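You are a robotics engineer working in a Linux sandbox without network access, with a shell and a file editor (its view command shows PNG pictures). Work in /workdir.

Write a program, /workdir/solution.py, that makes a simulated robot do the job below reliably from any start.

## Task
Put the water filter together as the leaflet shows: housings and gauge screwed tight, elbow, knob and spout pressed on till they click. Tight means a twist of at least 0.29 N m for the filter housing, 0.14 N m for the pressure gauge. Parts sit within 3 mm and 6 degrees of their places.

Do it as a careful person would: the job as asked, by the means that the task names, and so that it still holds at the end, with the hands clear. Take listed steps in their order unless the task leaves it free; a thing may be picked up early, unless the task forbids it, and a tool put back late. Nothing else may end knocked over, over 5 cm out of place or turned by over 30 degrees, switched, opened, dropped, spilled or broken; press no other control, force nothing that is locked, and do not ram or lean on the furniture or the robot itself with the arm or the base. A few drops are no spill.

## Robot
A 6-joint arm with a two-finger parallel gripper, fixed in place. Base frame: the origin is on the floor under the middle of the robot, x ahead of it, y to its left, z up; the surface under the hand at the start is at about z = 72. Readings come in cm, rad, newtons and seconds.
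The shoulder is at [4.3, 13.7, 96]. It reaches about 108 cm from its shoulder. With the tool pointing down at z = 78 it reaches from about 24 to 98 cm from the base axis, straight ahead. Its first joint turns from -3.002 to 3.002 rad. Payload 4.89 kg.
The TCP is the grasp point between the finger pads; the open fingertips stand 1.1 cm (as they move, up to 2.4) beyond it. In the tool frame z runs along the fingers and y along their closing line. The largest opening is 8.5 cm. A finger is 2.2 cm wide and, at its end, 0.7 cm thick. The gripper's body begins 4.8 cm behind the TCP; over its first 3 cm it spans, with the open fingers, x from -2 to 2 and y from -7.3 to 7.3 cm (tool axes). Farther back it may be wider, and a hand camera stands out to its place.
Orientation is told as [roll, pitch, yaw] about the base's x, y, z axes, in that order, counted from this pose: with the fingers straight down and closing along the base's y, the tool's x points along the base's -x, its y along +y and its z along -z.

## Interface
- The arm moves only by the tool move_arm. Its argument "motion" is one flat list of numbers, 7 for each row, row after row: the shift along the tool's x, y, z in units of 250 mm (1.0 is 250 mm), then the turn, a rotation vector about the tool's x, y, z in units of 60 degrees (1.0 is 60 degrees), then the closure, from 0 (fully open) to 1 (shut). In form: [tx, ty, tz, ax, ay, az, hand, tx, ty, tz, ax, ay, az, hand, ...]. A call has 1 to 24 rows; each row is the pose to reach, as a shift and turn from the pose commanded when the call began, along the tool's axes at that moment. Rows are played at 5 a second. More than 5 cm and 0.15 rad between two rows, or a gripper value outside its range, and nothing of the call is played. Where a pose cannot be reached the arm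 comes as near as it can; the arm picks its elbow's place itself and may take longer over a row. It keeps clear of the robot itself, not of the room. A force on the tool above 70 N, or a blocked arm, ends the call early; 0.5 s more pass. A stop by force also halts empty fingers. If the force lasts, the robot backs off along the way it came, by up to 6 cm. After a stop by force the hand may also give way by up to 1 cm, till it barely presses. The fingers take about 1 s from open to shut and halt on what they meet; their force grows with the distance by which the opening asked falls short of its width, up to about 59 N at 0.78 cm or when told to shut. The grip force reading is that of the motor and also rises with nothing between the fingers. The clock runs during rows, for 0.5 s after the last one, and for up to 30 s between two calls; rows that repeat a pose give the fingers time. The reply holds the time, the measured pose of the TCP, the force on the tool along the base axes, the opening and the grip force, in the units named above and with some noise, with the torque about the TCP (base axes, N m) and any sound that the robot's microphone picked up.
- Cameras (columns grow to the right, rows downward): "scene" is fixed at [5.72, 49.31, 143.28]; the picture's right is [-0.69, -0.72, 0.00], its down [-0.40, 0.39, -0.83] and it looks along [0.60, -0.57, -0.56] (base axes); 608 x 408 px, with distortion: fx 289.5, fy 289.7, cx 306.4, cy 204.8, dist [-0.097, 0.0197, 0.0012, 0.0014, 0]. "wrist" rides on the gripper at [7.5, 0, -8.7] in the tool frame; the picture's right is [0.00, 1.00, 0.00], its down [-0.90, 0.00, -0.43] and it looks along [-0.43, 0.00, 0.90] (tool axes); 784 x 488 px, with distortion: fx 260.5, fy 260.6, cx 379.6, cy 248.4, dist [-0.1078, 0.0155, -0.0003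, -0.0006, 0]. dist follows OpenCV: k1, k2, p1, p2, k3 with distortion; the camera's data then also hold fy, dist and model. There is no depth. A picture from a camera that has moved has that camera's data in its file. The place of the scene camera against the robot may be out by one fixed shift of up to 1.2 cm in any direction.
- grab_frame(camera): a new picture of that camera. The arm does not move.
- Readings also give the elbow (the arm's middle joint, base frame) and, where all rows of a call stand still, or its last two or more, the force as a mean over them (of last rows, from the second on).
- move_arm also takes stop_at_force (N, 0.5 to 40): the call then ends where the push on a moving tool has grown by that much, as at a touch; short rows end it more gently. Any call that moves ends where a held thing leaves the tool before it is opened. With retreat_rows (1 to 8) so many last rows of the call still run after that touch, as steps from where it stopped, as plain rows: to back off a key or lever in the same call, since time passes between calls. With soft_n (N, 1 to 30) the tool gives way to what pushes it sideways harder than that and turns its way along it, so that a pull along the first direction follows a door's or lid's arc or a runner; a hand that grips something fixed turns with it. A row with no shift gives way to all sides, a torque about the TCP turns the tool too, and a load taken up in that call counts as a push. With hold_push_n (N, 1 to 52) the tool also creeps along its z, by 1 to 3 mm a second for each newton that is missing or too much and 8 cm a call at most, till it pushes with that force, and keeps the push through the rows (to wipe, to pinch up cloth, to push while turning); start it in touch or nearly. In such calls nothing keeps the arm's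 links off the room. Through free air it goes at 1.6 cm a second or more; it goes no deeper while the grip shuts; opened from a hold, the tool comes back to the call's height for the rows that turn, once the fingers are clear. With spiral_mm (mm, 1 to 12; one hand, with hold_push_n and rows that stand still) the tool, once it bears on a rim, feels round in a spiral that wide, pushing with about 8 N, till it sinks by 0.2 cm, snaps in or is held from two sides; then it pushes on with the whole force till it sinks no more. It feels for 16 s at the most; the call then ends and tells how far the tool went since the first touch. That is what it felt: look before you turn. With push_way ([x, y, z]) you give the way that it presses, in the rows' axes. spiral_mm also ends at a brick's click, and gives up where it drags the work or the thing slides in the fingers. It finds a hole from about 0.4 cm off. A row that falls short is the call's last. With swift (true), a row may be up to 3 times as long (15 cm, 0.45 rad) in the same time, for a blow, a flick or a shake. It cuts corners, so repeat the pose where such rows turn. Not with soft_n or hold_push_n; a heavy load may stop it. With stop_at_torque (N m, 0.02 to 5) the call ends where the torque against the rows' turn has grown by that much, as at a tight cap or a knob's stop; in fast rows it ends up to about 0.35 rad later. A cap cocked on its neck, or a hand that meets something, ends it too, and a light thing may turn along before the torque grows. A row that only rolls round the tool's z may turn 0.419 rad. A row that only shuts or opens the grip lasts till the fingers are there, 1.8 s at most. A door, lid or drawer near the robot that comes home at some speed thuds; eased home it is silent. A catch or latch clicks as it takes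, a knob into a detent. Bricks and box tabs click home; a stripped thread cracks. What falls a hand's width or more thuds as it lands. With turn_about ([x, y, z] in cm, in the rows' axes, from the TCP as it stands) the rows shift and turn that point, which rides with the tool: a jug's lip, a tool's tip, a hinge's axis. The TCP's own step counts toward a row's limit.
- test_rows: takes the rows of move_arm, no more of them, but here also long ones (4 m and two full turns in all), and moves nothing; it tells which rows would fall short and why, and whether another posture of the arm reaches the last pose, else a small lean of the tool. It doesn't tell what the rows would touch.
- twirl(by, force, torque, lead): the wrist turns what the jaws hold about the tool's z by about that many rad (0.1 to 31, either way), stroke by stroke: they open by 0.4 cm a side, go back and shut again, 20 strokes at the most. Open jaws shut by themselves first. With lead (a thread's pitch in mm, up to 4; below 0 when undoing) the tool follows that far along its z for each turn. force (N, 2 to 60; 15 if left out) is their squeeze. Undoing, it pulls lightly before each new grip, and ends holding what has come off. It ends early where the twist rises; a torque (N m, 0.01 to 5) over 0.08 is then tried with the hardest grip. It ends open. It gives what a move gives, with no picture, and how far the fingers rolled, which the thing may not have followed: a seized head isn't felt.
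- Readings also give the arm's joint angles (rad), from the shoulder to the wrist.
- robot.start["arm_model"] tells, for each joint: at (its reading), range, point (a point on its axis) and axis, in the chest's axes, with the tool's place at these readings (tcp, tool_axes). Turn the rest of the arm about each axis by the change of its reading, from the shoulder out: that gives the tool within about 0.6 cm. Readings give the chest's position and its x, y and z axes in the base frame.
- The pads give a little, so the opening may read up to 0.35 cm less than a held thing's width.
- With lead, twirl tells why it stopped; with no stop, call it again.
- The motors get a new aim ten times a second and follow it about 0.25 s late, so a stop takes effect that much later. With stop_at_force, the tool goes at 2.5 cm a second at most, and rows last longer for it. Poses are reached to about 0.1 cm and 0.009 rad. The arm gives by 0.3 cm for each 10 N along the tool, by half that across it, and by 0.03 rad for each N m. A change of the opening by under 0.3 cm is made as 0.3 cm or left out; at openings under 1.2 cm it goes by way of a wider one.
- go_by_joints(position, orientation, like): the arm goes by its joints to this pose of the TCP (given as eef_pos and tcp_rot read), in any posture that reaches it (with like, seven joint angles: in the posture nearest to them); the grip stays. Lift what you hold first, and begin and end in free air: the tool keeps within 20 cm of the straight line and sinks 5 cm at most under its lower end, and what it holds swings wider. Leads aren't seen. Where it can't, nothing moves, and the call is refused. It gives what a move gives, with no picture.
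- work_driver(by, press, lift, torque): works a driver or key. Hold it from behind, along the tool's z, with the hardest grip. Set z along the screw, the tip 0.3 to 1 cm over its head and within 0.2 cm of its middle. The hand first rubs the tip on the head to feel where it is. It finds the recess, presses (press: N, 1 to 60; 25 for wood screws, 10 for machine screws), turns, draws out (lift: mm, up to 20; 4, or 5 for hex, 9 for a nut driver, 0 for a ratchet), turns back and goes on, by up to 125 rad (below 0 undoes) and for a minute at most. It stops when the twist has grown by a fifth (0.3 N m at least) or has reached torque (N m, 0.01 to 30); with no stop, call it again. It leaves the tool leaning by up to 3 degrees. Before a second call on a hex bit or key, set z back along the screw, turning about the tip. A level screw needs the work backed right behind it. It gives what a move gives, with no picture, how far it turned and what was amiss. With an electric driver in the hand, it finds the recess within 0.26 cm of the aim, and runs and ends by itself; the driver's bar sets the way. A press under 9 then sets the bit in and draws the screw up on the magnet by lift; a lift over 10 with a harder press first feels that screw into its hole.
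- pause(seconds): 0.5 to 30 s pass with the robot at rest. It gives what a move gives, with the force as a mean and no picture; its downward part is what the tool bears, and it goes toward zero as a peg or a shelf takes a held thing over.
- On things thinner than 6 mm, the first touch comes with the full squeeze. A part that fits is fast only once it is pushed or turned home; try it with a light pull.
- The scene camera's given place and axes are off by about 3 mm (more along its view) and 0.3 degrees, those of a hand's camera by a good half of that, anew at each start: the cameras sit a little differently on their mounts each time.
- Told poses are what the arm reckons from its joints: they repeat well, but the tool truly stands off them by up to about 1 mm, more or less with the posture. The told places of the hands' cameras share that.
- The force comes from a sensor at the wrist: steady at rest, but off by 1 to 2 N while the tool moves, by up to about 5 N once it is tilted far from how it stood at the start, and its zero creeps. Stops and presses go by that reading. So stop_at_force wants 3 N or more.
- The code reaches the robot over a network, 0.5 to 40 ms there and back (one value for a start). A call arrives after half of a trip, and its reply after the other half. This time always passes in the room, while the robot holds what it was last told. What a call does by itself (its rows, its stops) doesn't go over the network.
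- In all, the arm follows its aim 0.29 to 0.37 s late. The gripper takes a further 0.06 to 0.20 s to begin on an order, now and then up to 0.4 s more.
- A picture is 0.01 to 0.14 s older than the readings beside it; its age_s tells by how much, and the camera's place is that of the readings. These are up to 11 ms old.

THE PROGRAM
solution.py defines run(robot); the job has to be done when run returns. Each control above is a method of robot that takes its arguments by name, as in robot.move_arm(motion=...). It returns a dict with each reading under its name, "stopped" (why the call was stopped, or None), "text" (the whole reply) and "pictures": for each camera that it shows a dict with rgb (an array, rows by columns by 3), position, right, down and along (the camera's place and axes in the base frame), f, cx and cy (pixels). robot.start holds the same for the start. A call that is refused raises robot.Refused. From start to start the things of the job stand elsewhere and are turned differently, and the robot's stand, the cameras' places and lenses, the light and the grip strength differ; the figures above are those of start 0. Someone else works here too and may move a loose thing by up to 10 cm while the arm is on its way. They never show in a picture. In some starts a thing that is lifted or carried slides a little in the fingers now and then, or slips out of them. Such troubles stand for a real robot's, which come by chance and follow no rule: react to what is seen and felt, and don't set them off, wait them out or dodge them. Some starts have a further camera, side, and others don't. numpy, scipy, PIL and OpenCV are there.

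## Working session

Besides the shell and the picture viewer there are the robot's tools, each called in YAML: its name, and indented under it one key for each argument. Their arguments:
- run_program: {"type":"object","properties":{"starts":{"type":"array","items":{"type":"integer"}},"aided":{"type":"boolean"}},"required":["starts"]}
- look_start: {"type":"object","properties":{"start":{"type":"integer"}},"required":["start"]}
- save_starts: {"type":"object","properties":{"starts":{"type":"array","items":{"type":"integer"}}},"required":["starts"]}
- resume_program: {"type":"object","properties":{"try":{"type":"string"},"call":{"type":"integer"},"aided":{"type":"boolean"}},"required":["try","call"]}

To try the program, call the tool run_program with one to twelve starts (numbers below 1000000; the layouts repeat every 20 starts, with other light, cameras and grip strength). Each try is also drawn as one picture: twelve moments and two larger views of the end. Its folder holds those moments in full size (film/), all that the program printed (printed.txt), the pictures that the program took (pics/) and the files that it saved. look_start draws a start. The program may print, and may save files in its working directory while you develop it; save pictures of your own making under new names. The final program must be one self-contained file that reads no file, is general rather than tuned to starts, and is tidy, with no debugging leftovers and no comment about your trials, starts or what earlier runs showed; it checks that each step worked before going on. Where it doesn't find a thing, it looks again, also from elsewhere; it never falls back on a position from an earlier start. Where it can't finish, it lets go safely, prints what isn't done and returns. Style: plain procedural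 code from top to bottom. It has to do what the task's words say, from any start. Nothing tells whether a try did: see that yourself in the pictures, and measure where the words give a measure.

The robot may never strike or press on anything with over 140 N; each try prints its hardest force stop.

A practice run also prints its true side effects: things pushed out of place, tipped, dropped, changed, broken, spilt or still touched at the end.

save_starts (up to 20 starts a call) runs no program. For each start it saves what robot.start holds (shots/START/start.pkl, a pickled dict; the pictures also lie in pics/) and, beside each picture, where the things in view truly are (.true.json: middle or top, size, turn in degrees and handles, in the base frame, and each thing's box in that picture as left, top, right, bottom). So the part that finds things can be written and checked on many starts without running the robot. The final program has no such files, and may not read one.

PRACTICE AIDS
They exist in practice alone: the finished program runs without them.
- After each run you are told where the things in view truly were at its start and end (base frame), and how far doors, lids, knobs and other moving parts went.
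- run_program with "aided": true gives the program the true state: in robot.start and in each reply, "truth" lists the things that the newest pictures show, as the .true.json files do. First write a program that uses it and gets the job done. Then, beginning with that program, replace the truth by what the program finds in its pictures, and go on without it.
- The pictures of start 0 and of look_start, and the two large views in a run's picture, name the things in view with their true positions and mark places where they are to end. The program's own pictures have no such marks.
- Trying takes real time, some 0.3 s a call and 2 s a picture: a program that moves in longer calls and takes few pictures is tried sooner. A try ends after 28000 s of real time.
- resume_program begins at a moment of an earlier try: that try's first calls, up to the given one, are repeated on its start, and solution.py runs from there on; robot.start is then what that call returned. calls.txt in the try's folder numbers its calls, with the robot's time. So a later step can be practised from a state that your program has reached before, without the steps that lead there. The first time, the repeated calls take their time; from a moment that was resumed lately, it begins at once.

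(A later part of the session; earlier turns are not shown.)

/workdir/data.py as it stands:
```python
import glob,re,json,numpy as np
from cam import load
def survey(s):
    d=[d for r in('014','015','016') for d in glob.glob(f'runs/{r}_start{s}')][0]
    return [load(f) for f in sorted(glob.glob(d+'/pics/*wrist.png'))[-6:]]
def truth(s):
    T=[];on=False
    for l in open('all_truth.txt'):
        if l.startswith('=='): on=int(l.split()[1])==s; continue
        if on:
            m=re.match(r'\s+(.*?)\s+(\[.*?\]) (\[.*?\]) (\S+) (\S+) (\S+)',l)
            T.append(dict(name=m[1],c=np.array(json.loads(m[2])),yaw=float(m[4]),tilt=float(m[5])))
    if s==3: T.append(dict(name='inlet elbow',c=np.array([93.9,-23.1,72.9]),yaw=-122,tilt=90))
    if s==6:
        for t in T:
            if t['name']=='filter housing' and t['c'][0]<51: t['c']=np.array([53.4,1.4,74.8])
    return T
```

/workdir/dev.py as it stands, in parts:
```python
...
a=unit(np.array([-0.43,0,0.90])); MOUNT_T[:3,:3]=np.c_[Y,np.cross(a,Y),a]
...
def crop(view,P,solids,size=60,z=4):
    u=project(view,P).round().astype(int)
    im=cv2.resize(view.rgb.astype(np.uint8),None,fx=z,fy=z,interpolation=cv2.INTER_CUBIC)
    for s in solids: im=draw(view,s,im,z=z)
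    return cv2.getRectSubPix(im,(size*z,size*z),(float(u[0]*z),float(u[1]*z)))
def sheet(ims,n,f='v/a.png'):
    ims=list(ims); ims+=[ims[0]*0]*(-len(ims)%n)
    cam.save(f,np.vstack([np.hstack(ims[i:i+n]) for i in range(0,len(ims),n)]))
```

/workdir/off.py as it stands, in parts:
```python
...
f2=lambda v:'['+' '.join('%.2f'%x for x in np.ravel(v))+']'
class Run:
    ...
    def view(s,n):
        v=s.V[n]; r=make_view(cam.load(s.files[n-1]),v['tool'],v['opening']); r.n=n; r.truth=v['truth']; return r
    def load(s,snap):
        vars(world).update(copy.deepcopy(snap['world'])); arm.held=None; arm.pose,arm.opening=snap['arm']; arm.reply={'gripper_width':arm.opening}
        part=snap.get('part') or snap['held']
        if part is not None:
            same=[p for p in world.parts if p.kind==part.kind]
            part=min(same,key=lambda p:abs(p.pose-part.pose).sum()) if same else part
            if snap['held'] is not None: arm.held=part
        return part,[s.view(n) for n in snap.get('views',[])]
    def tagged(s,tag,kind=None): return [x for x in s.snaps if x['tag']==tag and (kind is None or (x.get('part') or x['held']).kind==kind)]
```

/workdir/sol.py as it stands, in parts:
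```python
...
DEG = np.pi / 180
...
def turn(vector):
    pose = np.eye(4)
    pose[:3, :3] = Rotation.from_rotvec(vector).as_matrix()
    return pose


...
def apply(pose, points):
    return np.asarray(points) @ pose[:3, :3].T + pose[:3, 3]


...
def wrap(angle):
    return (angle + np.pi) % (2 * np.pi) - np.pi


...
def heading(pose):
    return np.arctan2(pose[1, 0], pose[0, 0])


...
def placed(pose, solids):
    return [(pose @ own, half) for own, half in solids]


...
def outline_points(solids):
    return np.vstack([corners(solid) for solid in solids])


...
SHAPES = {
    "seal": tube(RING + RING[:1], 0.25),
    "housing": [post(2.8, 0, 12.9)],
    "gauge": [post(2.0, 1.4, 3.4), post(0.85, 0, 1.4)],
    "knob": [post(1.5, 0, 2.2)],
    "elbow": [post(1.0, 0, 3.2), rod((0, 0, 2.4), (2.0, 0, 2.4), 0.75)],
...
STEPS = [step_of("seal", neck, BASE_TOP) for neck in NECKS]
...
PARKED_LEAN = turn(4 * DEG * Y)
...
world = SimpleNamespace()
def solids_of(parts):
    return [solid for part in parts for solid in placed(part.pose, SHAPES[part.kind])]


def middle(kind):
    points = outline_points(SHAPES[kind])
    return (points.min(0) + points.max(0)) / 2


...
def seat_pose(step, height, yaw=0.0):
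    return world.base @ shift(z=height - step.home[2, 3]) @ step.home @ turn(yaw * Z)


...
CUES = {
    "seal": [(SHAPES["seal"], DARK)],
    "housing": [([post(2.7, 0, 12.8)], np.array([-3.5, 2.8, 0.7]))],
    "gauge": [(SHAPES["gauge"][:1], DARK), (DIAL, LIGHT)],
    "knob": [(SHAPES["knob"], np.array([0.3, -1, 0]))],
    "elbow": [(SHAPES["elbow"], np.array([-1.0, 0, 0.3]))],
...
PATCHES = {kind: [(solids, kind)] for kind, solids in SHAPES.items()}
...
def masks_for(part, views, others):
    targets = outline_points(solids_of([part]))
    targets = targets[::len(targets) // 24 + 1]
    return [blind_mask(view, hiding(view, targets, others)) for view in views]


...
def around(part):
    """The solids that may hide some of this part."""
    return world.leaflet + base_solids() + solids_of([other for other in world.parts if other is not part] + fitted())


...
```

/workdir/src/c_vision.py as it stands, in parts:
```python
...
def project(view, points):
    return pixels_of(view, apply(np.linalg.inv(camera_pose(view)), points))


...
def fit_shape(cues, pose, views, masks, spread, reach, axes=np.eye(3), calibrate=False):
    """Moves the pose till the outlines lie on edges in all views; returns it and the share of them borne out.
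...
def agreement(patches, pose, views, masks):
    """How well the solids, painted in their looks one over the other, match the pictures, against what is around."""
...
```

```bash
cd /workdir && ./L 030_start8 | grep -v JUMP | awk '/STEP 11/{f=1} f' | cut -c1-200 | grep -v SEEN | head -130
```

```text
STEP 11 elbow call 713 cpu 102
INSPECT 1s elbow c[99.35 -7.55 72.78] tilt 88.7 head -156.0 ERR[0.15 0.15 -0.12] ttilt 90.0 tyaw 27.0 merit 2.18 sup 0.57 agr 0.80 [121, 122, 123]
PLAN none 0.3s
PLAN none 0.3s
PLAN none 0.3s
PLAN none 0.3s
INSPECT 1s elbow c[99.39 -7.50 72.73] tilt 89.4 head -153.5 ERR[0.19 0.20 -0.17] ttilt 90.0 tyaw 27.0 merit 2.07 sup 0.54 agr 0.77 [124, 125, 126]
PLAN none 0.3s
PLAN none 0.3s
PLAN none 0.3s
PLAN none 0.3s
INSPECT 1s elbow c[99.40 -7.55 72.73] tilt 89.4 head -153.8 ERR[0.20 0.25 -0.17] ttilt 90.0 tyaw 26.0 merit 2.07 sup 0.52 agr 0.77 [127, 128, 129]
PLAN none 0.3s
PLAN none 0.3s
PLAN none 0.3s
PLAN none 0.3s
INSPECT 1s elbow c[99.37 -7.60 72.72] tilt 89.2 head -154.5 ERR[0.27 0.20 -0.18] ttilt 90.0 tyaw 26.0 merit 2.09 sup 0.53 agr 0.78 [130, 131, 132]
PLAN none 0.3s
PLAN none 0.3s
PLAN none 0.3s
PLAN none 0.3s
INSPECT 1s elbow c[99.33 -7.61 72.78] tilt 89.6 head -154.7 ERR[0.23 0.19 -0.12] ttilt 90.0 tyaw 25.0 merit 2.08 sup 0.53 agr 0.76 [133, 134, 135]
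PLAN none 0.3s
PLAN none 0.4s
PLAN none 0.3s
PLAN none 0.4s
INSPECT 1s elbow c[99.34 -7.62 72.74] tilt 89.2 head -154.8 ERR[0.24 0.18 -0.16] ttilt 90.0 tyaw 26.0 merit 2.08 sup 0.54 agr 0.77 [136, 137, 138]
PLAN none 0.3s
PLAN none 0.3s
PLAN none 0.3s
PLAN none 0.3s
PRINT Step 12: the elbow cannot be brought upright
WITHDRAW call 804 held None
BASE sup 0.74 seen [81.51 14.17] 1.46 known [81.53 14.16] 1.47 ([81.4, 14.1], -89.0)
SURVEY 19s base [81.53 14.16] 1.47 ([81.4, 14.1, 75.4], -89.0) mount [-0.01 0.34 -0.14] [-0.01 -0.27 0.14]
   elbo2.02 spou1.27
STEP 11 elbow call 843 cpu 138
INSPECT 2s elbow c[99.20 -7.71 72.82] tilt 89.1 head -157.5 ERR[0.10 0.09 -0.08] ttilt 90.0 tyaw 25.0 merit 2.16 sup 0.58 agr 0.77 [155, 156, 157]
PLAN none 0.3s
PLAN none 0.4s
PLAN none 0.3s
PLAN none 0.4s
INSPECT 2s elbow c[99.30 -7.68 72.72] tilt 89.4 head -154.4 ERR[0.20 0.22 -0.18] ttilt 90.0 tyaw 25.0 merit 2.07 sup 0.53 agr 0.76 [158, 159, 160]
PLAN none 0.3s
PLAN none 0.3s
PLAN none 0.3s
PLAN none 0.3s
INSPECT 1s elbow c[99.29 -7.70 72.72] tilt 89.5 head -154.3 ERR[0.19 0.20 -0.18] ttilt 90.0 tyaw 25.0 merit 2.09 sup 0.54 agr 0.77 [161, 162, 163]
PLAN none 0.3s
PLAN none 0.3s
PLAN none 0.3s
PLAN none 0.3s
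INSPECT 1s elbow c[99.29 -7.71 72.74] tilt 89.3 head -154.6 ERR[0.29 0.19 -0.16] ttilt 90.0 tyaw 25.0 merit 2.08 sup 0.53 agr 0.77 [164, 165, 166]
PLAN none 0.3s
PLAN none 0.3s
PLAN none 0.3s
PLAN none 0.3s
INSPECT 2s elbow c[99.27 -7.74 72.72] tilt 89.5 head -154.4 ERR[0.27 0.16 -0.18] ttilt 90.0 tyaw 25.0 merit 2.07 sup 0.52 agr 0.76 [167, 168, 169]
PLAN none 0.3s
PLAN none 0.3s
PLAN none 0.3s
PLAN none 0.3s
INSPECT 1s elbow c[99.27 -7.74 72.79] tilt 89.0 head -154.5 ERR[0.27 0.16 -0.11] ttilt 90.0 tyaw 25.0 merit 2.08 sup 0.54 agr 0.76 [170, 171, 172]
PLAN none 0.3s
PLAN none 0.3s
PLAN 0.3s hold [0.70 0.00 1.60] cost 3.13 tilt 24 spin 26 -> [64.50 14.25 73.00] tilt 24 spin -0
HOVER True elbow c[99.30 -7.76 72.79] tilt 89.5 head -154.5 ERR[0.30 0.14 -0.11] ttilt 90.0 tyaw 25.0 sup 0.53 agr 0.71/0.74 173
REF elbow c[99.29 -7.74 72.78] tilt 89.6 head -154.4 ERR[0.29 0.16 -0.12] ttilt 90.0 tyaw 26.0
GRIP 175 kept elbow c[64.06 12.63 76.03] tilt 90.1 head -179.9 ERR[0.36 0.03 -0.17] ttilt 91.0 tyaw 0.0
PRINT Step 12: the elbow cannot be brought upright
WITHDRAW call 948 held None
BASE sup 0.74 seen [81.52 14.17] 1.51 known [81.52 14.16] 1.46 ([81.4, 14.1], -89.0)
SURVEY 19s base [81.52 14.16] 1.46 ([81.4, 14.1, 75.4], -89.0) mount [-0.01 0.34 -0.14] [-0.01 -0.27 0.14]
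   elbo2.30 spou1.25
STEP 11 elbow call 993 cpu 175
INSPECT 2s elbow c[63.89 12.64 72.92] tilt 91.0 head 178.2 ERR[0.09 0.04 0.02] ttilt 90.0 tyaw 0.0 merit 2.20 sup 0.60 agr 0.79 [192, 193, 194]
PLAN none 0.8s
PLAN 0.2s hold [0.65 0.00 2.40] cost 1.16 tilt 35 spin 88 -> [51.88 4.16 72.00] tilt 56 spin -14
HOVER True elbow c[63.89 12.64 72.92] tilt 91.1 head 179.2 ERR[0.09 0.04 0.02] ttilt 90.0 tyaw 0.0 sup 0.64 agr 0.79/0.80 195
REF elbow c[63.88 12.67 72.92] tilt 91.2 head 179.2 ERR[0.18 0.07 0.02] ttilt 90.0 tyaw -1.0
GRIP 197 kept elbow c[52.00 4.63 76.60] tilt 0.3 head 76.8 ERR[0.00 -0.07 -0.10] ttilt 1.0 tyaw -98.0
INSPECT 1s elbow c[52.01 4.59 73.58] tilt 0.0 head 83.8 ERR[-0.09 -0.11 -0.02] ttilt 0.0 tyaw -98.0 merit 2.20 sup 0.64 agr 0.79 [198, 199, 200]
PLAN 0.1s hold [0.65 0.00 2.40] cost 0.54 tilt 12 spin -6 -> [76.74 25.25 75.90] tilt 12 spin 1
HOVER True elbow c[52.03 4.60 73.57] tilt 0.0 head 83.6 ERR[-0.07 -0.10 -0.03] ttilt 0.0 tyaw -98.0 sup 0.67 agr 0.82/0.81 201
REF elbow c[52.04 4.69 73.59] tilt 0.1 head 83.7 ERR[-0.06 -0.11 -0.01] ttilt 1.0 tyaw -98.0
BASE sup 0.75 seen [81.51 14.16] 1.53 known [81.52 14.16] 1.46 ([81.4, 14.1], -89.0)
GRIP 204 kept elbow c[76.67 25.71 79.73] tilt 0.3 head 91.6 ERR[-0.03 -0.09 0.03] ttilt 1.0 tyaw -90.0
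LANDED 75.90
NOTE 1065 None snap [-7.40 -1.10 26.50] 
PRESSED snap
STEP 12 spout call 1068 cpu 180
INSPECT 2s spout c[78.54 -30.52 73.51] tilt 84.6 head -5.0 ERR[0.04 -0.02 0.11] ttilt 84.0 tyaw 144.0 merit 1.34 sup 0.48 agr 0.54 [205, 206, 207]
PLAN none 0.0s
PLAN 0.6s hold [0.00 0.00 4.80] cost 1.82 tilt 35 spin -95 -> [77.30 2.85 75.90] tilt 50 spin 118
HOVER True spout c[78.60 -30.54 73.44] tilt 85.3 head -5.8 ERR[0.10 -0.04 0.04] ttilt 84.0 tyaw 144.0 sup 0.50 agr 0.61/0.58 208
REF spout c[78.66 -30.56 73.43] tilt 85.3 head -5.8 ERR[0.06 -0.06 0.03] ttilt 84.0 tyaw 143.0
BASE sup 0.68 seen [81.51 14.17] 1.53 known [81.51 14.16] 1.47 ([81.4, 14.1], -89.0)
GRIP 211 kept spout c[75.28 1.58 84.97] tilt 0.3 head -148.5 ERR[-0.02 0.08 -0.03] ttilt 2.0 tyaw -52.0
LANDED 75.95
INSPECT 2s spout c[74.80 1.08 82.89] tilt 5.4 head -146.9 ERR[-0.30 0.38 0.19] ttilt 5.0 tyaw -50.0 merit 0.78 sup 0.29 agr 0.19 [212, 213, 214]
PLAN 0.0s hold [0.00 0.00 10.40] cost 0.05 tilt 2 spin 33 -> [77.31 2.85 75.90] tilt 5 spin 1
HOVER False spout c[74.84 1.05 82.86] tilt 5.9 head -150.4 ERR[-0.26 0.35 0.16] ttilt 5.0 tyaw -50.0 sup 0.30 agr 0.04/0.14 215
PRINT Step 13: the spout has moved
WITHDRAW call 1118 held None
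BASE sup 0.63 seen [81.51 14.15] 1.61 known [81.53 14.16] 1.50 ([81.4, 14.1], -89.0)
ONSEAT 23s []
SURVEY 45s base [81.53 14.16] 1.50 ([81.4, 14.1, 75.4], -89.0) mount [-0.01 0.34 -0.14] [-0.01 -0.27 0.14]
   spou0.96
STEP 12 spout call 1160 cpu 232
INSPECT 2s spout c[81.14 3.32 75.56] tilt 89.9 head 94.9 ERR[6.04 2.62 -7.14] ttilt 5.0 tyaw -50.0 merit 0.96 sup 0.31 agr 0.35 [232, 233, 234]
PLAN none 0.0s
PLAN none 0.7s
PLAN none 2.7s
PLAN none 2.7s
INSPECT 7s spout c[77.29 6.83 76.19] tilt 91.0 head -2.4 ERR[2.19 6.13 -6.51] ttilt 5.0 tyaw -50.0 merit 0.75 sup 0.25 agr 0.20 [238, 239, 240]
PLAN none 0.0s
PLAN none 1.1s
PLAN 1.6s hold [0.00 0.00 7.50] cost 2.59 tilt 15 spin -93 -> [49.55 11.52 73.10] tilt 13 spin -90
HOVER True spout c[77.21 6.83 76.18] tilt 92.0 head -2.2 ERR[2.11 6.13 -6.52] ttilt 5.0 tyaw -50.0 sup 0.25 agr 0.21/0.19 241
PRINT Step 13: the spout was not gripped
WITHDRAW call 1207 held None
BASE sup 0.63 seen [81.53 14.17] 1.71 known [81.53 14.17] 1.53 ([81.4, 14.1], -89.0)
ONSEAT 23s []
SURVEY 46s base [81.53 14.17] 1.53 ([81.4, 14.1, 75.4], -89.0) mount [-0.01 0.34 -0.14] [-0.01 -0.27 0.14]
   spou0.99
STEP 12 spout call 1247 cpu 296
INSPECT 2s spout c[81.11 3.35 75.59] tilt 90.2 head 94.4 ERR[6.01 2.65 -7.11] ttilt 5.0 tyaw -50.0 merit 0.96 sup 0.31 agr 0.36 [258, 259, 260]
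PLAN none 0.0s
PLAN none 0.6s
PLAN none 2.6s
```

```bash
cd /workdir && cat dev.py | head -60; cat > t17.py <<'EOF'
from off import *
ims=[]
for pre,ns in (('030_start6',[126,127,128,129]),('030_start8',[212,213,214,215])):
    R=Run(pre); s=[x for x in R.tagged('hover','spout') if x['views'][-1]==ns[-1]][0]
    part,views=R.load(s)
    for v in views:
        P=project(v,outline_points(solids_of([part]))); c=(P.min(0)+P.max(0))/2; h=int(max((P.max(0)-P.min(0)).max()/2+25,60))
        im=cv2.copyMakeBorder(v.rgb,300,300,300,300,cv2.BORDER_CONSTANT)
        x,y=(c+300).astype(int); ims.append(cv2.resize(im[y-h:y+h,x-h:x+h],(400,400),interpolation=cv2.INTER_CUBIC))
cv2.imwrite('v/a.png',np.vstack([np.hstack(ims[:4]),np.hstack(ims[4:])])[...,::-1])
EOF
python t17.py
```

```text
import sol, numpy as np, cv2, glob
from sol import *
import data, cam
MOUNT_T=np.eye(4); MOUNT_T[:3,3]=[7.5,0,-8.7]
a=unit(np.array([-0.43,0,0.90])); MOUNT_T[:3,:3]=np.c_[Y,np.cross(a,Y),a]
def view_of(c,opening=0.):
    T=shift(*c['position']); T[:3,:3]=np.c_[c['right'],c['down'],c['along']]
    return make_view(c,T@np.linalg.inv(MOUNT_T),opening)
def survey_views(s):
    world.mount=np.eye(4); vs=[view_of(c) for c in data.survey(s)]; learn_colour_cast(vs); return vs
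def draw(view,solids,im=None,col=(0,255,0),z=1):
    im=view.rgb.astype(np.uint8).copy() if im is None else im
    p,uv,n=outer_edge(view,solids,view.hand*0)
    for u in uv: cv2.circle(im,tuple(((u+.5)*z-.5).round().astype(int)),0 if z==1 else 1,col,-1)
    return im
def crop(view,P,solids,size=60,z=4):
    u=project(view,P).round().astype(int)
    im=cv2.resize(view.rgb.astype(np.uint8),None,fx=z,fy=z,interpolation=cv2.INTER_CUBIC)
    for s in solids: im=draw(view,s,im,z=z)
    return cv2.getRectSubPix(im,(size*z,size*z),(float(u[0]*z),float(u[1]*z)))
def sheet(ims,n,f='v/a.png'):
    ims=list(ims); ims+=[ims[0]*0]*(-len(ims)%n)
    cam.save(f,np.vstack([np.hstack(ims[i:i+n]) for i in range(0,len(ims),n)]))
```

View /workdir/v/a.png

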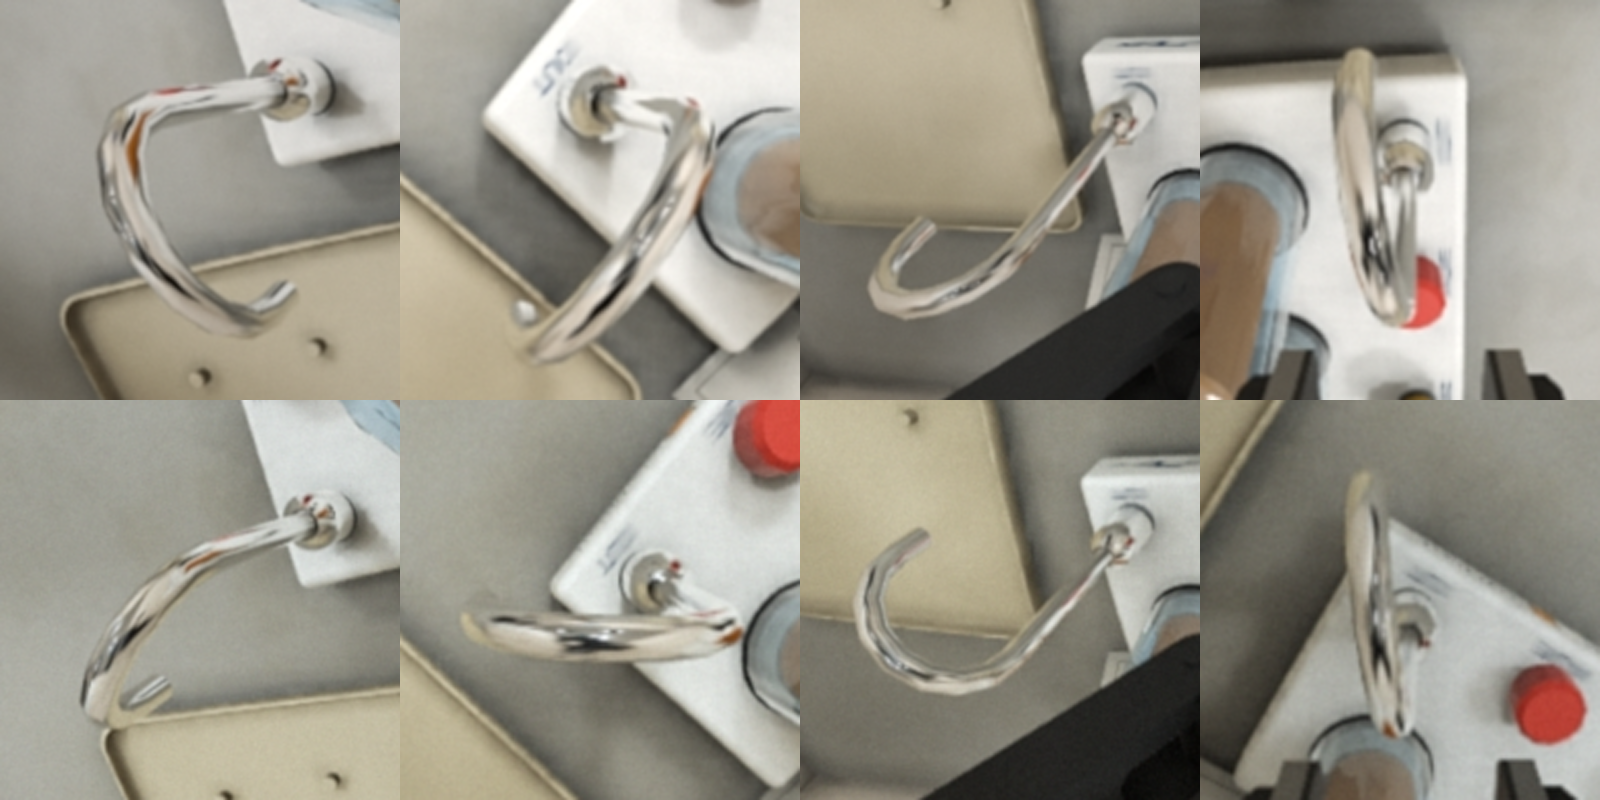

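```bash
cd /workdir && cat > t18.py <<'EOF'
from off import *
step=STEPS[-1]
def rate(pose,views,masks): return agreement([(SHAPES['spout'],'edge')],pose,views,masks)
for d in sorted(glob.glob('runs/029*')+glob.glob('runs/030*')):
    try: R=Run(d.split('/')[-1])
    except Exception as e: continue
    for s in R.tagged('inspect','spout')[:3]:
        part,views=R.load(s)
        t=[t for t in views[0].truth if 'spout' in t['name']]
        if not t or t[0]['tilt']>20: continue
        t=t[0]
        masks=[v.hand for v in views]
        t0=time.time()
        ys=np.arange(-180,180,5)
        sc=[rate(seat_pose(step,75.95,y*DEG)@PARKED_LEAN,views,masks) for y in ys]
        b=ys[np.argmax(sc)]; pose=seat_pose(step,75.95,b*DEG)@PARKED_LEAN
        out='%s true head %.0f tilt %.0f | best %.0f sc %.2f med %.2f min %.2f %.1fs'%(d[5:],t['yaw']-90,t['tilt'],np.degrees(heading(pose)),max(sc),np.median(sc),min(sc),time.time()-t0)
        for name,cue in (('any',[(SHAPES['spout'],None)]),('col',CUES['spout'])):
            p,sup=fit_shape(cue,pose,views,masks,[.3,.3,.05,.03,.03,.2],0.4)
            out+=' | %s head %.1f tilt %.1f sup %.2f err %s'%(name,np.degrees(heading(p)),np.degrees(np.arccos(p[2,2])),sup,f2(apply(p,middle('spout'))-t['centre']))
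        print(out)
EOF
python t18.py; grep -h -A0 'spout' runs/030_start3*/printed.txt | head; ls runs/030_start3*
```

```text
030_start3 true head -129 tilt 5 | best -140 sc 0.40 med 0.05 min -0.07 0.5s | any head -135.0 tilt 5.2 sup 0.51 err [-0.13 0.11 -0.05] | col head -139.6 tilt 5.1 sup 0.31 err [-0.23 0.17 -0.04]
030_start4 true head -270 tilt 6 | best 90 sc 0.36 med 0.05 min -0.04 0.4s | any head 90.3 tilt 5.9 sup 0.60 err [-0.00 -0.00 -0.07] | col head 90.9 tilt 5.5 sup 0.30 err [0.04 -0.07 -0.09]
030_start5 true head -269 tilt 5 | best 91 sc 0.40 med 0.06 min -0.01 0.5s | any head 92.1 tilt 5.5 sup 0.56 err [0.02 0.04 -0.10] | col head 91.3 tilt 5.1 sup 0.28 err [0.06 -0.02 -0.11]
030_start6 true head -83 tilt 5 | best -76 sc 0.36 med 0.03 min -0.06 0.5s | any head -83.2 tilt 5.6 sup 0.57 err [0.05 0.04 -0.01] | col head -77.6 tilt 3.0 sup 0.27 err [0.02 0.31 -0.02]
030_start6 true head -83 tilt 5 | best 65 sc 0.16 med 0.10 min 0.06 0.4s | any head 62.1 tilt 3.1 sup 0.47 err [0.67 5.79 -0.07] | col head 65.2 tilt 5.3 sup 0.36 err [0.61 5.53 -0.03]
030_start8 true head -140 tilt 5 | best -134 sc 0.39 med 0.03 min -0.08 0.5s | any head -133.4 tilt 3.8 sup 0.48 err [0.12 -0.02 -0.07] | col head -133.5 tilt 4.6 sup 0.29 err [0.09 0.03 -0.06]
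030_start8 true head -140 tilt 5 | best -134 sc 0.39 med 0.08 min -0.02 0.5s | any head -140.0 tilt 5.0 sup 0.50 err [-0.02 0.11 -0.04] | col head -130.6 tilt 4.8 sup 0.25 err [0.20 -0.06 -0.04]
calls.txt
film
film.png
log.txt
pics
printed.txt
snap.pk
solution.py
views.pk
```

```bash
cd /workdir && cat > t18.py <<'EOF'
from off import *
step=STEPS[-1]
def rate(pose,views,masks): return agreement([(SHAPES['spout'],'edge')],pose,views,masks)
ims=[]
for d in sorted(glob.glob('runs/029*')+glob.glob('runs/030*')):
    try: R=Run(d.split('/')[-1])
    except Exception as e: continue
    for s in R.tagged('hover','spout')[:2]:
      for use in (3,4):
        part,views=R.load(s); views=views[:use]
        t=[t for t in views[0].truth if 'spout' in t['name']]
        if not t or t[0]['tilt']>20 or part.pose[2,2]<0.9: continue
        t=t[0]
        masks=[v.hand for v in views]
        t0=time.time()
        ys=np.arange(-180,180,5)
        sc=[rate(seat_pose(step,75.95,y*DEG)@PARKED_LEAN,views,masks) for y in ys]
        b=ys[np.argmax(sc)]
        res=[]
        for dy in np.arange(-15,16,5):
            pose=seat_pose(step,75.95,(b+dy)*DEG)@turn(5*DEG*Y)
            p,sup=fit_shape([(SHAPES['spout'],None)],pose,views,masks,[.3,.3,.05,.03,.03,.2],0.4)
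            res.append((sup,rate(p,views,masks),np.degrees(wrap(heading(p)-(t['yaw']-90)*DEG)),p))
        print(d[5:],use,' '.join('%.0f:%.2f/%.2f'%(e,s,a) for s,a,e,p in res),'BEST %.1f'%max(res,key=lambda r:r[0]+r[1])[2],'%.1fs'%(time.time()-t0))
        p=max(res,key=lambda r:r[0]+r[1])[3]
        if use==4 and len(ims)<8: ims+=[crop(v,apply(p,middle('spout'))+2*Z,[placed(p,SHAPES['spout'])],200,2) for v in views]
sheet(ims,4)
EOF
python t18.py
```

```text
030_start3 3 -27:0.43/0.22 -21:0.40/0.27 -15:0.41/0.30 -8:0.48/0.39 -2:0.48/0.39 0:0.48/0.29 4:0.44/0.19 BEST -1.9 1.1s
030_start3 4 -23:0.40/0.19 -20:0.41/0.22 -10:0.43/0.33 -9:0.44/0.37 0:0.50/0.47 1:0.48/0.28 5:0.44/0.18 BEST 0.1 1.5s
030_start6 3 -7:0.44/0.13 -1:0.44/0.17 2:0.48/0.34 -0:0.56/0.47 11:0.50/0.30 11:0.50/0.30 25:0.47/0.26 BEST -0.2 1.1s
030_start6 4 -5:0.46/0.13 -2:0.46/0.16 2:0.49/0.32 -0:0.56/0.45 11:0.53/0.25 11:0.53/0.24 25:0.48/0.21 BEST -0.0 1.6s
030_start8 3 -5:0.39/0.12 -2:0.40/0.24 3:0.45/0.39 0:0.54/0.50 5:0.51/0.43 14:0.46/0.30 18:0.44/0.25 BEST 0.1 1.2s
030_start8 4 -5:0.39/0.11 -0:0.42/0.20 1:0.51/0.48 0:0.56/0.49 9:0.48/0.36 11:0.46/0.31 20:0.43/0.23 BEST 0.1 1.6s
```

View /workdir/v/a.png

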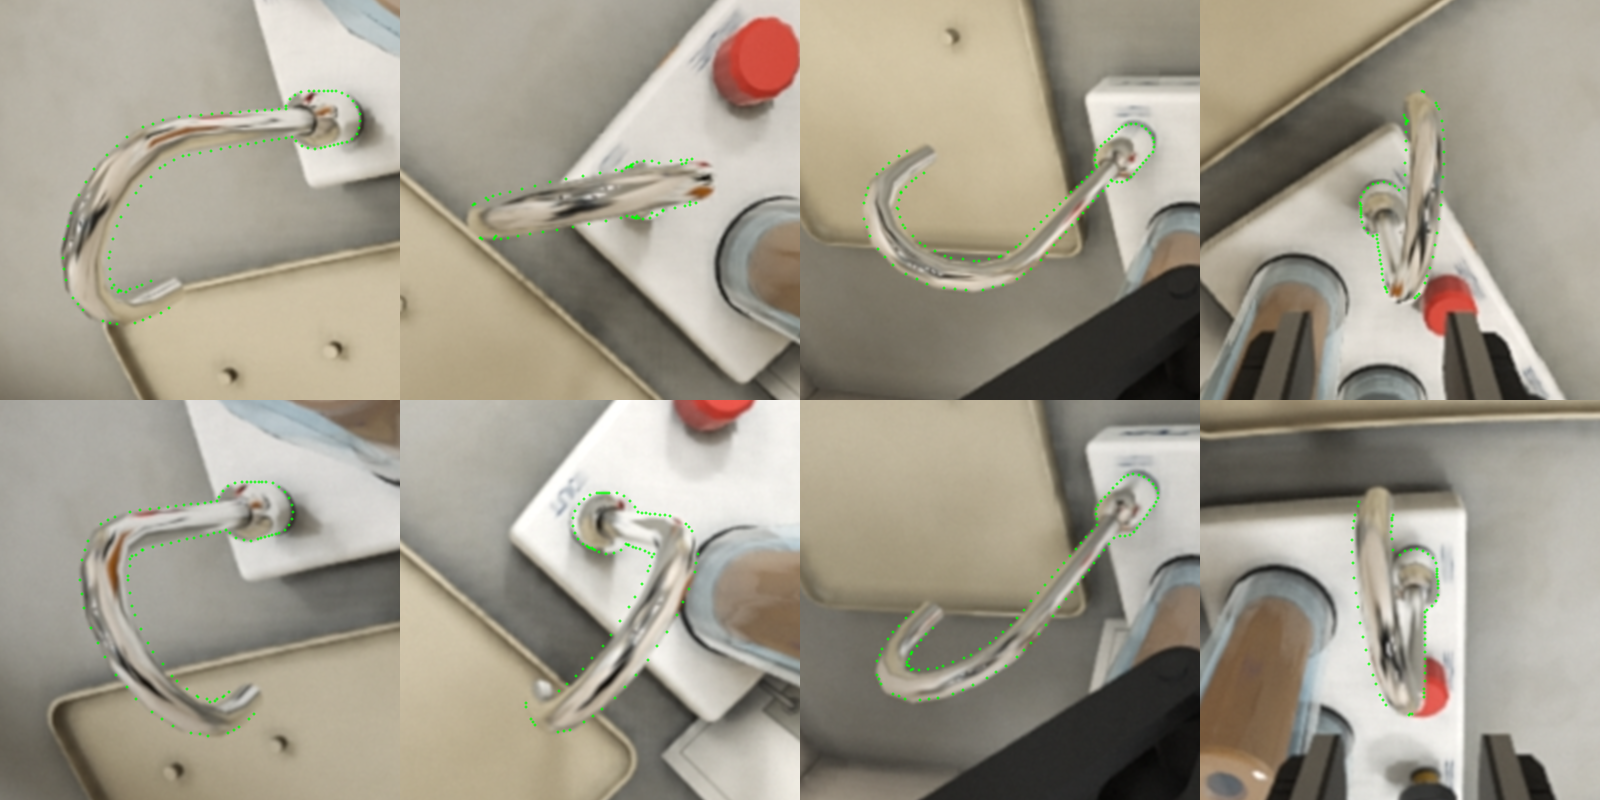

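```bash
cd /workdir && cat > t19.py <<'EOF'
from off import *
for d in sorted(glob.glob('runs/028*')+glob.glob('runs/029*')+glob.glob('runs/030*')):
    try: R=Run(d.split('/')[-1])
    except Exception as e: continue
    for s in R.tagged('hover','spout')[:1]:
        part,views=R.load(s)
        t=[t for t in views[0].truth if 'spout' in t['name']][0]
        masks=masks_for(part,views,around(part))
        out=d[5:]
        for name,cue in (('any',[(SHAPES['spout'],None)]),('col',CUES['spout'])):
            p,sup=fit_shape(cue,part.pose,views,masks,[2,2,.3,.05,.05,.3],0.4)
            out+=' | %s sup %.2f err %s head %.1f'%(name,sup,f2(apply(p,middle('spout'))-t['centre']),np.degrees(heading(p)))
            out+=' edge '+f2([agreement([(SHAPES['spout'],'edge')],p,[v],[m]) for v,m in zip(views,masks)]) if name=='any' else ' sheen '+f2([agreement(PATCHES['spout'],p,[v],[m]) for v,m in zip(views,masks)])
        print(out)
EOF
python t19.py; ./L 030_start5 | grep -v JUMP | grep -E 'STEP|GRIP|REF|SEEN|PRINT|LANDED|NOTE' | cut -c1-170 | sed -n 1,120p
```

```text
028_start1 | any sup 0.55 err [0.01 0.03 -0.01] head 78.7 edge [0.27 0.31 0.27 0.18] | col sup 0.49 err [-0.01 0.06 0.02] head 78.7 sheen [0.60 0.52 0.49 0.55]
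029_start1 | any sup 0.56 err [0.03 -0.01 0.11] head 78.7 edge [0.29 0.28 0.30 0.24] | col sup 0.48 err [0.03 0.00 0.13] head 78.7 sheen [0.61 0.64 0.48 0.67]
029_start2 | any sup 0.50 err [0.03 -0.09 0.25] head 40.5 edge [0.35 0.27 0.25 0.48] | col sup 0.40 err [-0.02 0.19 0.13] head 39.1 sheen [0.34 0.29 0.40 0.44]
030_start3 | any sup 0.55 err [0.10 0.07 -0.16] head 73.8 edge [0.28 0.24 0.44 0.20] | col sup 0.43 err [0.06 0.05 -0.21] head 74.4 sheen [0.40 0.41 0.53 0.61]
030_start4 | any sup 0.47 err [-0.00 0.01 -0.00] head 75.9 edge [0.27 0.23 0.22 0.23] | col sup 0.36 err [0.02 -0.01 -0.02] head 75.8 sheen [0.53 0.57 0.59 0.61]
030_start5 | any sup 0.56 err [0.10 -0.00 -0.09] head -96.0 edge [0.37 0.28 0.35 0.32] | col sup 0.46 err [0.07 0.04 -0.05] head -96.1 sheen [0.54 0.52 0.48 0.56]
030_start6 | any sup 0.54 err [0.10 0.02 0.02] head 69.4 edge [0.51 0.36 0.37 0.32] | col sup 0.40 err [0.02 0.10 0.18] head 69.0 sheen [0.34 0.61 0.43 0.38]
030_start7 | any sup 0.48 err [0.08 -0.18 -0.22] head 42.2 edge [0.28 0.25 0.15 0.11] | col sup 0.41 err [0.08 -0.23 -0.32] head 42.4 sheen [0.56 0.58 0.65 0.57]
030_start8 | any sup 0.60 err [0.06 -0.04 -0.05] head -5.2 edge [0.33 0.28 0.29 0.24] | col sup 0.50 err [0.10 -0.05 0.03] head -5.8 sheen [0.44 0.65 0.60 0.61]
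STEP 0 seal call 42 cpu 39
  SEEN 22 1.0 sup 0.39 d [0.03 0.00 0.03] rot -1.6
REF seal c[62.61 31.69 73.66] tilt 0.6 head -1.7 ERR[0.11 -0.01 -0.04] ttilt 0.0 tyaw -92.0
  SEEN 24 0.05 sup 0.47 d [-0.00 0.00 -0.00] rot 0.0
  SEEN 24 1.0 sup 0.47 d [-0.04 0.00 -0.03] rot 0.3
GRIP 24 kept seal c[80.05 17.23 80.27] tilt 0.0 head -45.3 ERR[0.05 0.03 -0.03] ttilt 1.0 tyaw -136.0
STEP 1 seal call 81 cpu 41
  SEEN 29 1.0 sup 0.39 d [0.06 0.00 0.05] rot -1.4
REF seal c[62.80 38.89 73.69] tilt 0.5 head -1.3 ERR[0.10 0.09 -0.01] ttilt 0.0 tyaw -92.0
  SEEN 31 0.05 sup 0.48 d [-0.00 0.00 -0.00] rot -0.0
  SEEN 31 1.0 sup 0.47 d [-0.04 0.00 -0.00] rot 0.5
GRIP 31 kept seal c[80.13 8.47 80.23] tilt 0.3 head -45.4 ERR[0.13 -0.03 0.03] ttilt 1.0 tyaw -136.0
STEP 2 seal call 123 cpu 43
  SEEN 36 1.0 sup 0.43 d [0.06 -0.00 -0.03] rot -0.8
REF seal c[63.09 45.88 73.67] tilt 0.7 head -0.8 ERR[-0.01 0.08 -0.03] ttilt 3.0 tyaw -92.0
  SEEN 38 0.05 sup 0.45 d [-0.01 -0.00 0.00] rot 0.0
  SEEN 38 1.0 sup 0.49 d [-0.09 -0.00 0.06] rot 0.8
GRIP 38 kept seal c[80.06 -0.40 80.31] tilt 0.3 head -15.3 ERR[0.06 0.10 0.01] ttilt 2.0 tyaw -111.0
STEP 3 sediment call 165 cpu 44
  SEEN 43 1.0 sup 0.72 d [-0.11 0.00 0.17] rot -0.2
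REF sediment c[62.95 1.54 77.18] tilt 0.1 head 0.3 ERR[0.05 0.04 -0.12] ttilt 0.0 tyaw 179.0
  SEEN 45 0.05 sup 0.59 d [0.00 0.00 0.00] rot 0.0
  SEEN 45 1.0 sup 0.61 d [-0.01 0.00 0.05] rot 0.5
GRIP 45 kept sediment c[80.00 17.33 85.34] tilt 0.2 head 15.3 ERR[0.00 0.03 -0.06] ttilt 0.0 tyaw -166.0
LANDED 77.00
STEP 4 carbon call 202 cpu 45
  SEEN 50 1.0 sup 0.78 d [-0.16 0.00 0.27] rot 0.5
REF carbon c[88.16 -17.44 77.21] tilt 0.1 head -0.1 ERR[0.06 -0.04 -0.09] ttilt 0.0 tyaw -152.0
  SEEN 52 0.05 sup 0.35 d [-0.00 0.00 -0.00] rot 0.0
  SEEN 52 1.0 sup 0.40 d [-0.09 0.00 0.12] rot 6.0
GRIP 52 kept carbon c[80.08 8.44 85.33] tilt 0.1 head 14.8 ERR[0.08 0.04 1.93] ttilt 0.0 tyaw -136.0
NOTE 235 6 None [-2.40 -0.90 5.00] 
NOTE 237 11 None [1.40 3.70 3.50] 
PRINT Step 5: the carbon does not go onto its seat
  SEEN 53 0.05 sup 0.10 d [0.00 0.00 0.00] rot 0.0
  SEEN 53 1.0 sup 0.24 d [0.51 0.00 -0.16] rot 3.7
GRIP 53 kept carbon c[48.03 1.58 80.30] tilt 0.3 head -0.2 ERR[0.13 -0.22 1.50] ttilt 3.0 tyaw -149.0
STEP 4 carbon call 292 cpu 78
  SEEN 74 1.0 sup 0.79 d [-0.18 0.00 0.28] rot 0.8
REF carbon c[47.86 1.89 77.18] tilt 0.1 head 0.1 ERR[0.06 -0.01 -0.12] ttilt 0.0 tyaw -150.0
  SEEN 76 0.05 sup 0.66 d [-0.01 0.00 -0.00] rot -0.0
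  SEEN 76 1.0 sup 0.67 d [-0.06 0.00 0.06] rot 0.2
GRIP 76 kept carbon c[80.02 8.47 85.28] tilt 0.3 head 15.1 ERR[0.02 0.07 -0.02] ttilt 0.0 tyaw -135.0
LANDED 77.04
STEP 5 softener call 325 cpu 80
  SEEN 81 1.0 sup 0.73 d [-0.15 -0.00 0.18] rot 0.1
REF softener c[71.20 -14.22 77.80] tilt 0.1 head 0.2 ERR[-0.00 -0.02 -0.10] ttilt 0.0 tyaw -54.0
  SEEN 83 0.05 sup 0.67 d [-0.00 -0.00 -0.00] rot -0.0
  SEEN 83 1.0 sup 0.68 d [-0.03 -0.00 0.02] rot 0.0
GRIP 83 kept softener c[80.09 -0.33 85.25] tilt 0.3 head 15.1 ERR[-0.01 0.07 -0.05] ttilt 0.0 tyaw -39.0
LANDED 77.01
STEP 6 housing call 361 cpu 81
  SEEN 88 1.0 sup 0.32 d [0.28 -0.00 -0.13] rot -4.4
REF housing c[70.82 38.54 78.95] tilt 0.1 head -0.2 ERR[0.02 0.04 -0.05] ttilt 0.0 tyaw -92.0
  SEEN 90 0.05 sup 0.25 d [0.00 -0.00 0.00] rot 0.0
  SEEN 90 1.0 sup 0.45 d [-0.01 -0.00 -0.03] rot 3.1
GRIP 90 kept housing c[80.06 17.30 95.29] tilt 0.1 head -15.1 ERR[0.06 -0.00 -0.11] ttilt 0.0 tyaw -107.0
LANDED 76.77
STEP 7 housing call 432 cpu 92
  SEEN 95 1.0 sup 0.41 d [0.05 0.00 -0.11] rot 0.5
REF housing c[58.08 14.39 74.82] tilt 89.8 head 146.6 ERR[0.18 0.19 0.02] ttilt 90.0 tyaw 146.0
  SEEN 96 0.05 sup 0.29 d [-0.01 0.00 0.01] rot 0.0
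  SEEN 96 1.0 sup 0.79 d [0.21 -0.00 0.72] rot 6.3
GRIP 96 kept housing c[52.02 1.63 81.44] tilt 0.2 head 75.1 ERR[0.32 -0.07 -0.16] ttilt 3.0 tyaw 1.0
  SEEN 101 1.0 sup 0.31 d [0.13 0.00 -0.03] rot -1.7
REF housing c[51.44 1.79 78.31] tilt 0.2 head 74.8 ERR[0.04 -0.01 -0.19] ttilt 0.0 tyaw 1.0
  SEEN 103 0.05 sup 0.33 d [0.00 0.00 -0.00] rot 0.1
  SEEN 103 1.0 sup 0.41 d [-0.02 0.00 -0.08] rot 1.9
GRIP 103 kept housing c[80.06 8.52 95.34] tilt 0.2 head 60.0 ERR[0.06 0.02 -0.16] ttilt 0.0 tyaw -14.0
LANDED 76.75
STEP 8 housing call 534 cpu 100
  SEEN 108 1.0 sup 0.57 d [0.10 0.00 -0.22] rot -0.3
REF housing c[73.10 44.85 75.34] tilt 90.4 head 92.3 ERR[-0.00 0.05 -0.06] ttilt 90.0 tyaw -88.0
  SEEN 109 0.05 sup 0.63 d [0.00 -0.00 -0.00] rot 0.0
  SEEN 109 1.0 sup 0.63 d [-0.01 -0.00 0.03] rot 0.6
GRIP 109 kept housing c[58.03 13.67 81.48] tilt 0.1 head 45.3 ERR[0.03 -0.03 -0.02] ttilt 0.0 tyaw 169.0
  SEEN 114 1.0 sup 0.43 d [0.13 0.00 0.08] rot -0.4
REF housing c[58.00 13.71 78.37] tilt 0.0 head -0.1 ERR[0.10 0.01 -0.03] ttilt 0.0 tyaw 169.0
  SEEN 116 0.05 sup 0.31 d [-0.00 0.00 -0.00] rot -0.0
  SEEN 116 1.0 sup 0.31 d [-0.00 0.00 -0.00] rot -0.1
GRIP 116 kept housing c[80.03 -0.35 95.26] tilt 0.2 head -29.9 ERR[0.03 0.05 -0.04] ttilt 0.0 tyaw 139.0
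LANDED 76.82
STEP 9 gauge call 636 cpu 109
  SEEN 121 1.0 sup 0.54 d [0.02 -0.00 0.02] rot 0.6
REF gauge c[64.43 -35.76 73.75] tilt 0.0 head -0.1 ERR[0.03 -0.06 0.05] ttilt 1.0 tyaw -130.0
  SEEN 123 0.05 sup 0.15 d [0.00 -0.00 0.00] rot -0.0
  SEEN 123 1.0 sup 0.53 d [0.23 0.00 0.71] rot 0.9
GRIP 123 kept gauge c[72.83 12.82 79.79] tilt 0.2 head 44.9 ERR[0.03 0.02 0.79] ttilt 1.0 tyaw -84.0
NOTE 668 6 None [0.80 -0.60 0.90] stopped in row 2: it sank and bears again, or is h
NOTE 670 11 None [5.00 -0.10 -2.40] 
PRINT Step 10: the gauge does not go onto its seat
  SEEN 124 0.05 sup 0.02 d [0.00 -0.00 -0.00] rot 0.0
  SEEN 124 1.0 sup 0.57 d [0.03 0.00 1.23] rot -1.7
GRIP 124 kept gauge c[52.05 1.71 76.73] tilt 0.3 head 30.0 ERR[0.05 0.01 1.03] ttilt 1.0 tyaw -94.0
STEP 9 gauge call 726 cpu 133
  SEEN 145 1.0 sup 0.61 d [-0.03 0.00 0.15] rot 0.8
REF gauge c[52.13 1.70 73.75] tilt 0.1 head -0.1 ERR[0.03 0.00 0.05] ttilt 0.0 tyaw -94.0
  SEEN 147 0.05 sup 0.58 d [-0.00 0.00 0.00] rot 0.0
  SEEN 147 1.0 sup 0.60 d [-0.49 0.00 0.50] rot -2.9
GRIP 147 kept gauge c[72.59 12.81 79.84] tilt 0.2 head 15.2 ERR[0.09 0.01 0.04] ttilt 0.0 tyaw -79.0
LANDED 76.44
STEP 10 knob call 823 cpu 137
  SEEN 152 1.0 sup 0.61 d [-0.32 0.00 0.59] rot 1.3
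REF knob c[75.46 -21.92 73.67] tilt 0.0 head -0.1 ERR[0.06 -0.02 -0.03] ttilt 0.0 tyaw -124.0
  SEEN 154 0.05 sup 0.59 d [-0.00 0.00 0.00] rot 0.0
  SEEN 154 1.0 sup 0.61 d [-0.06 0.00 0.10] rot -0.7
GRIP 154 kept knob c[72.64 4.00 79.24] tilt 0.3 head 15.1 ERR[0.04 -0.00 -0.06] ttilt 1.0 tyaw -109.0
LANDED 75.87
NOTE 863 None snap [-0.90 -1.40 20.10] 
STEP 11 elbow call 866 cpu 141
  SEEN 159 1.0 sup 0.17 d [0.03 0.00 0.01] rot 0.2
REF elbow c[73.16 -33.33 73.49] tilt 69.3 head -44.6 ERR[0.26 0.27 0.09] ttilt 71.0 tyaw 74.0
  SEEN 160 0.05 sup 0.19 d [-0.01 0.00 -0.01] rot 0.0
  SEEN 160 1.0 sup 0.29 d [-0.19 0.00 0.13] rot 0.6
GRIP 160 kept elbow c[58.02 13.66 76.34] tilt 67.1 head -73.0 ERR[0.32 0.16 0.04] ttilt 68.0 tyaw 48.0
  SEEN 165 1.0 sup 0.56 d [-0.28 0.00 0.39] rot 2.8
REF elbow c[58.66 13.92 72.87] tilt 91.8 head -142.4 ERR[0.06 0.12 -0.03] ttilt 90.0 tyaw 38.0
  SEEN 166 0.05 sup 0.60 d [-0.00 0.00 0.00] rot 0.0
  SEEN 166 1.0 sup 0.61 d [-0.01 0.00 0.01] rot 1.8
GRIP 166 kept elbow c[51.96 1.73 75.96] tilt 90.2 head 179.9 ERR[0.16 0.03 -0.04] ttilt 88.0 tyaw 0.0
```

```bash
cd /workdir && awk '/pic 123$/{f=1} /pic 124$/{f=0} f' runs/030_start8*/log.txt | grep -v JUMP | cut -c1-200 | head -40; cat > t20.py <<'EOF'
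from off import *
R=Run('030_start8')
ims=[R.view(n).rgb for n in (121,122,123,173)]
cv2.imwrite('v/a.png',np.vstack([np.hstack(ims[:2]),np.hstack(ims[2:])])[...,::-1])
s=R.tagged('inspect','elbow')[0]; part,views=R.load(s)
print(world.low,world.high,[ (f2(p[:3,3]),f2(h)) for p,h in world.leaflet], [(f2(t[0][0][:3,3]),np.degrees(heading(t[0][0]))) for t in world.trays])
EOF
python t20.py
```

```text
    pic 123
INSPECT 1s elbow c[99.35 -7.55 72.78] tilt 88.7 head -156.0 ERR[0.15 0.15 -0.12] ttilt 90.0 tyaw 27.0 merit 2.18 sup 0.57 agr 0.80 [121, 122, 123]
PLAN none 0.3s
PLAN none 0.3s
PLAN none 0.3s
PLAN none 0.3s
    #724 21  [99.20 -7.92 91.00] r [19.88 0.00 -45.38] F [0.60 0.20 0.10] M [-0.05 0.10 0.01] w 0.0 39.4  
    #   e [-0.01 0.02 0.00] [-0.08 0.08 -0.38]
    #725 4  [99.19 -7.90 81.12] r [19.88 0.00 -45.32] F [0.60 -0.40 0.80] M [0.01 0.12 0.04] w 0.0 39.5  
    #   e [-0.02 0.04 -0.02] [-0.08 0.08 -0.32]
    #726 24 {'stop_at_force': 4.0} [99.23 -7.89 76.33] r [19.88 0.00 -45.32] F [0.30 0.20 0.40] M [-0.07 0.08 0.01] w 0.0 39.3  
    #727 4 {'stop_at_force': 4.0} [99.24 -7.89 76.33] r [19.88 0.00 -45.32] F [0.10 0.10 1.00] M [-0.07 0.08 0.01] w 0.0 39.6 stopped in row 3: the force on the tool changed by as much a 
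    #   e [0.03 0.05 0.79] [-0.08 0.08 -0.32]
    #728 9 {'stop_at_force': 12.0} [99.26 -10.37 76.25] r [19.88 0.00 -45.32] F [0.60 0.50 0.70] M [-0.10 0.13 0.02] w 0.0 39.9  
    #   e [0.02 0.02 0.02] [0.00 -0.00 -0.00]
    #729 2  [99.22 -10.40 81.21] r [19.88 0.00 -45.32] F [0.90 -0.50 0.40] M [0.02 0.17 0.04] w 0.0 39.6  
    #   e [-0.02 -0.01 -0.02] [-0.00 0.00 -0.00]
    #730 3  [99.14 -10.42 91.02] r [19.88 0.00 -45.32] F [0.40 0.40 -0.10] M [-0.05 0.07 0.00] w 0.0 38.8  
    #   e [-0.10 -0.03 0.02] [-0.00 0.00 -0.00]
    #731 9  [94.35 -10.46 91.96] r [0.29 -0.11 0.40] F [0.90 -0.20 -0.30] M [0.06 0.12 0.02] w 0.0 39.6  
    #   e [-0.06 -0.11 -0.04] [0.29 -0.11 0.40]
    #732 2  [94.33 -10.45 91.97] r [0.29 0.00 0.40] F [1.10 -0.20 0.60] M [0.04 0.14 0.00] w 0.0 39.8  
    #   e [-0.08 -0.10 -0.03] [0.29 0.00 0.40]
    #733 2  [94.40 -10.36 91.96] r [-0.11 -0.06 -0.11] F [0.50 -0.50 -0.10] M [0.08 0.07 0.02] w 0.0 39.4  
    #   e [-0.01 -0.01 -0.04] [-0.11 -0.06 -0.11]Traceback (most recent call last):
  File "/workdir/t20.py", line 3, in <module>
    ims=[R.view(n).rgb for n in (121,122,123,173)]
         ~~~~~~^^^
  File "/workdir/off.py", line 11, in view
    v=s.V[n]; r=make_view(cam.load(s.files[n-1]),v['tool'],v['opening']); r.n=n; r.truth=v['truth']; return r
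                ~~~~~~~~~^^^^^^^^^^^^^^^^^^^^^^^^^^^^^^^^^^^^^^^^^^^^^^^
  File "/workdir/sol.py", line 278, in make_view
    places = apply(np.linalg.inv(camera_pose(view)) @ tool, spheres[:, :3])
                                 ~~~~~~~~~~~^^^^^^
  File "/workdir/sol.py", line 288, in camera_pose
    return view.told @ world.mount
                       ^^^^^^^^^^^
AttributeError: 'types.SimpleNamespace' object has no attribute 'mount'
```

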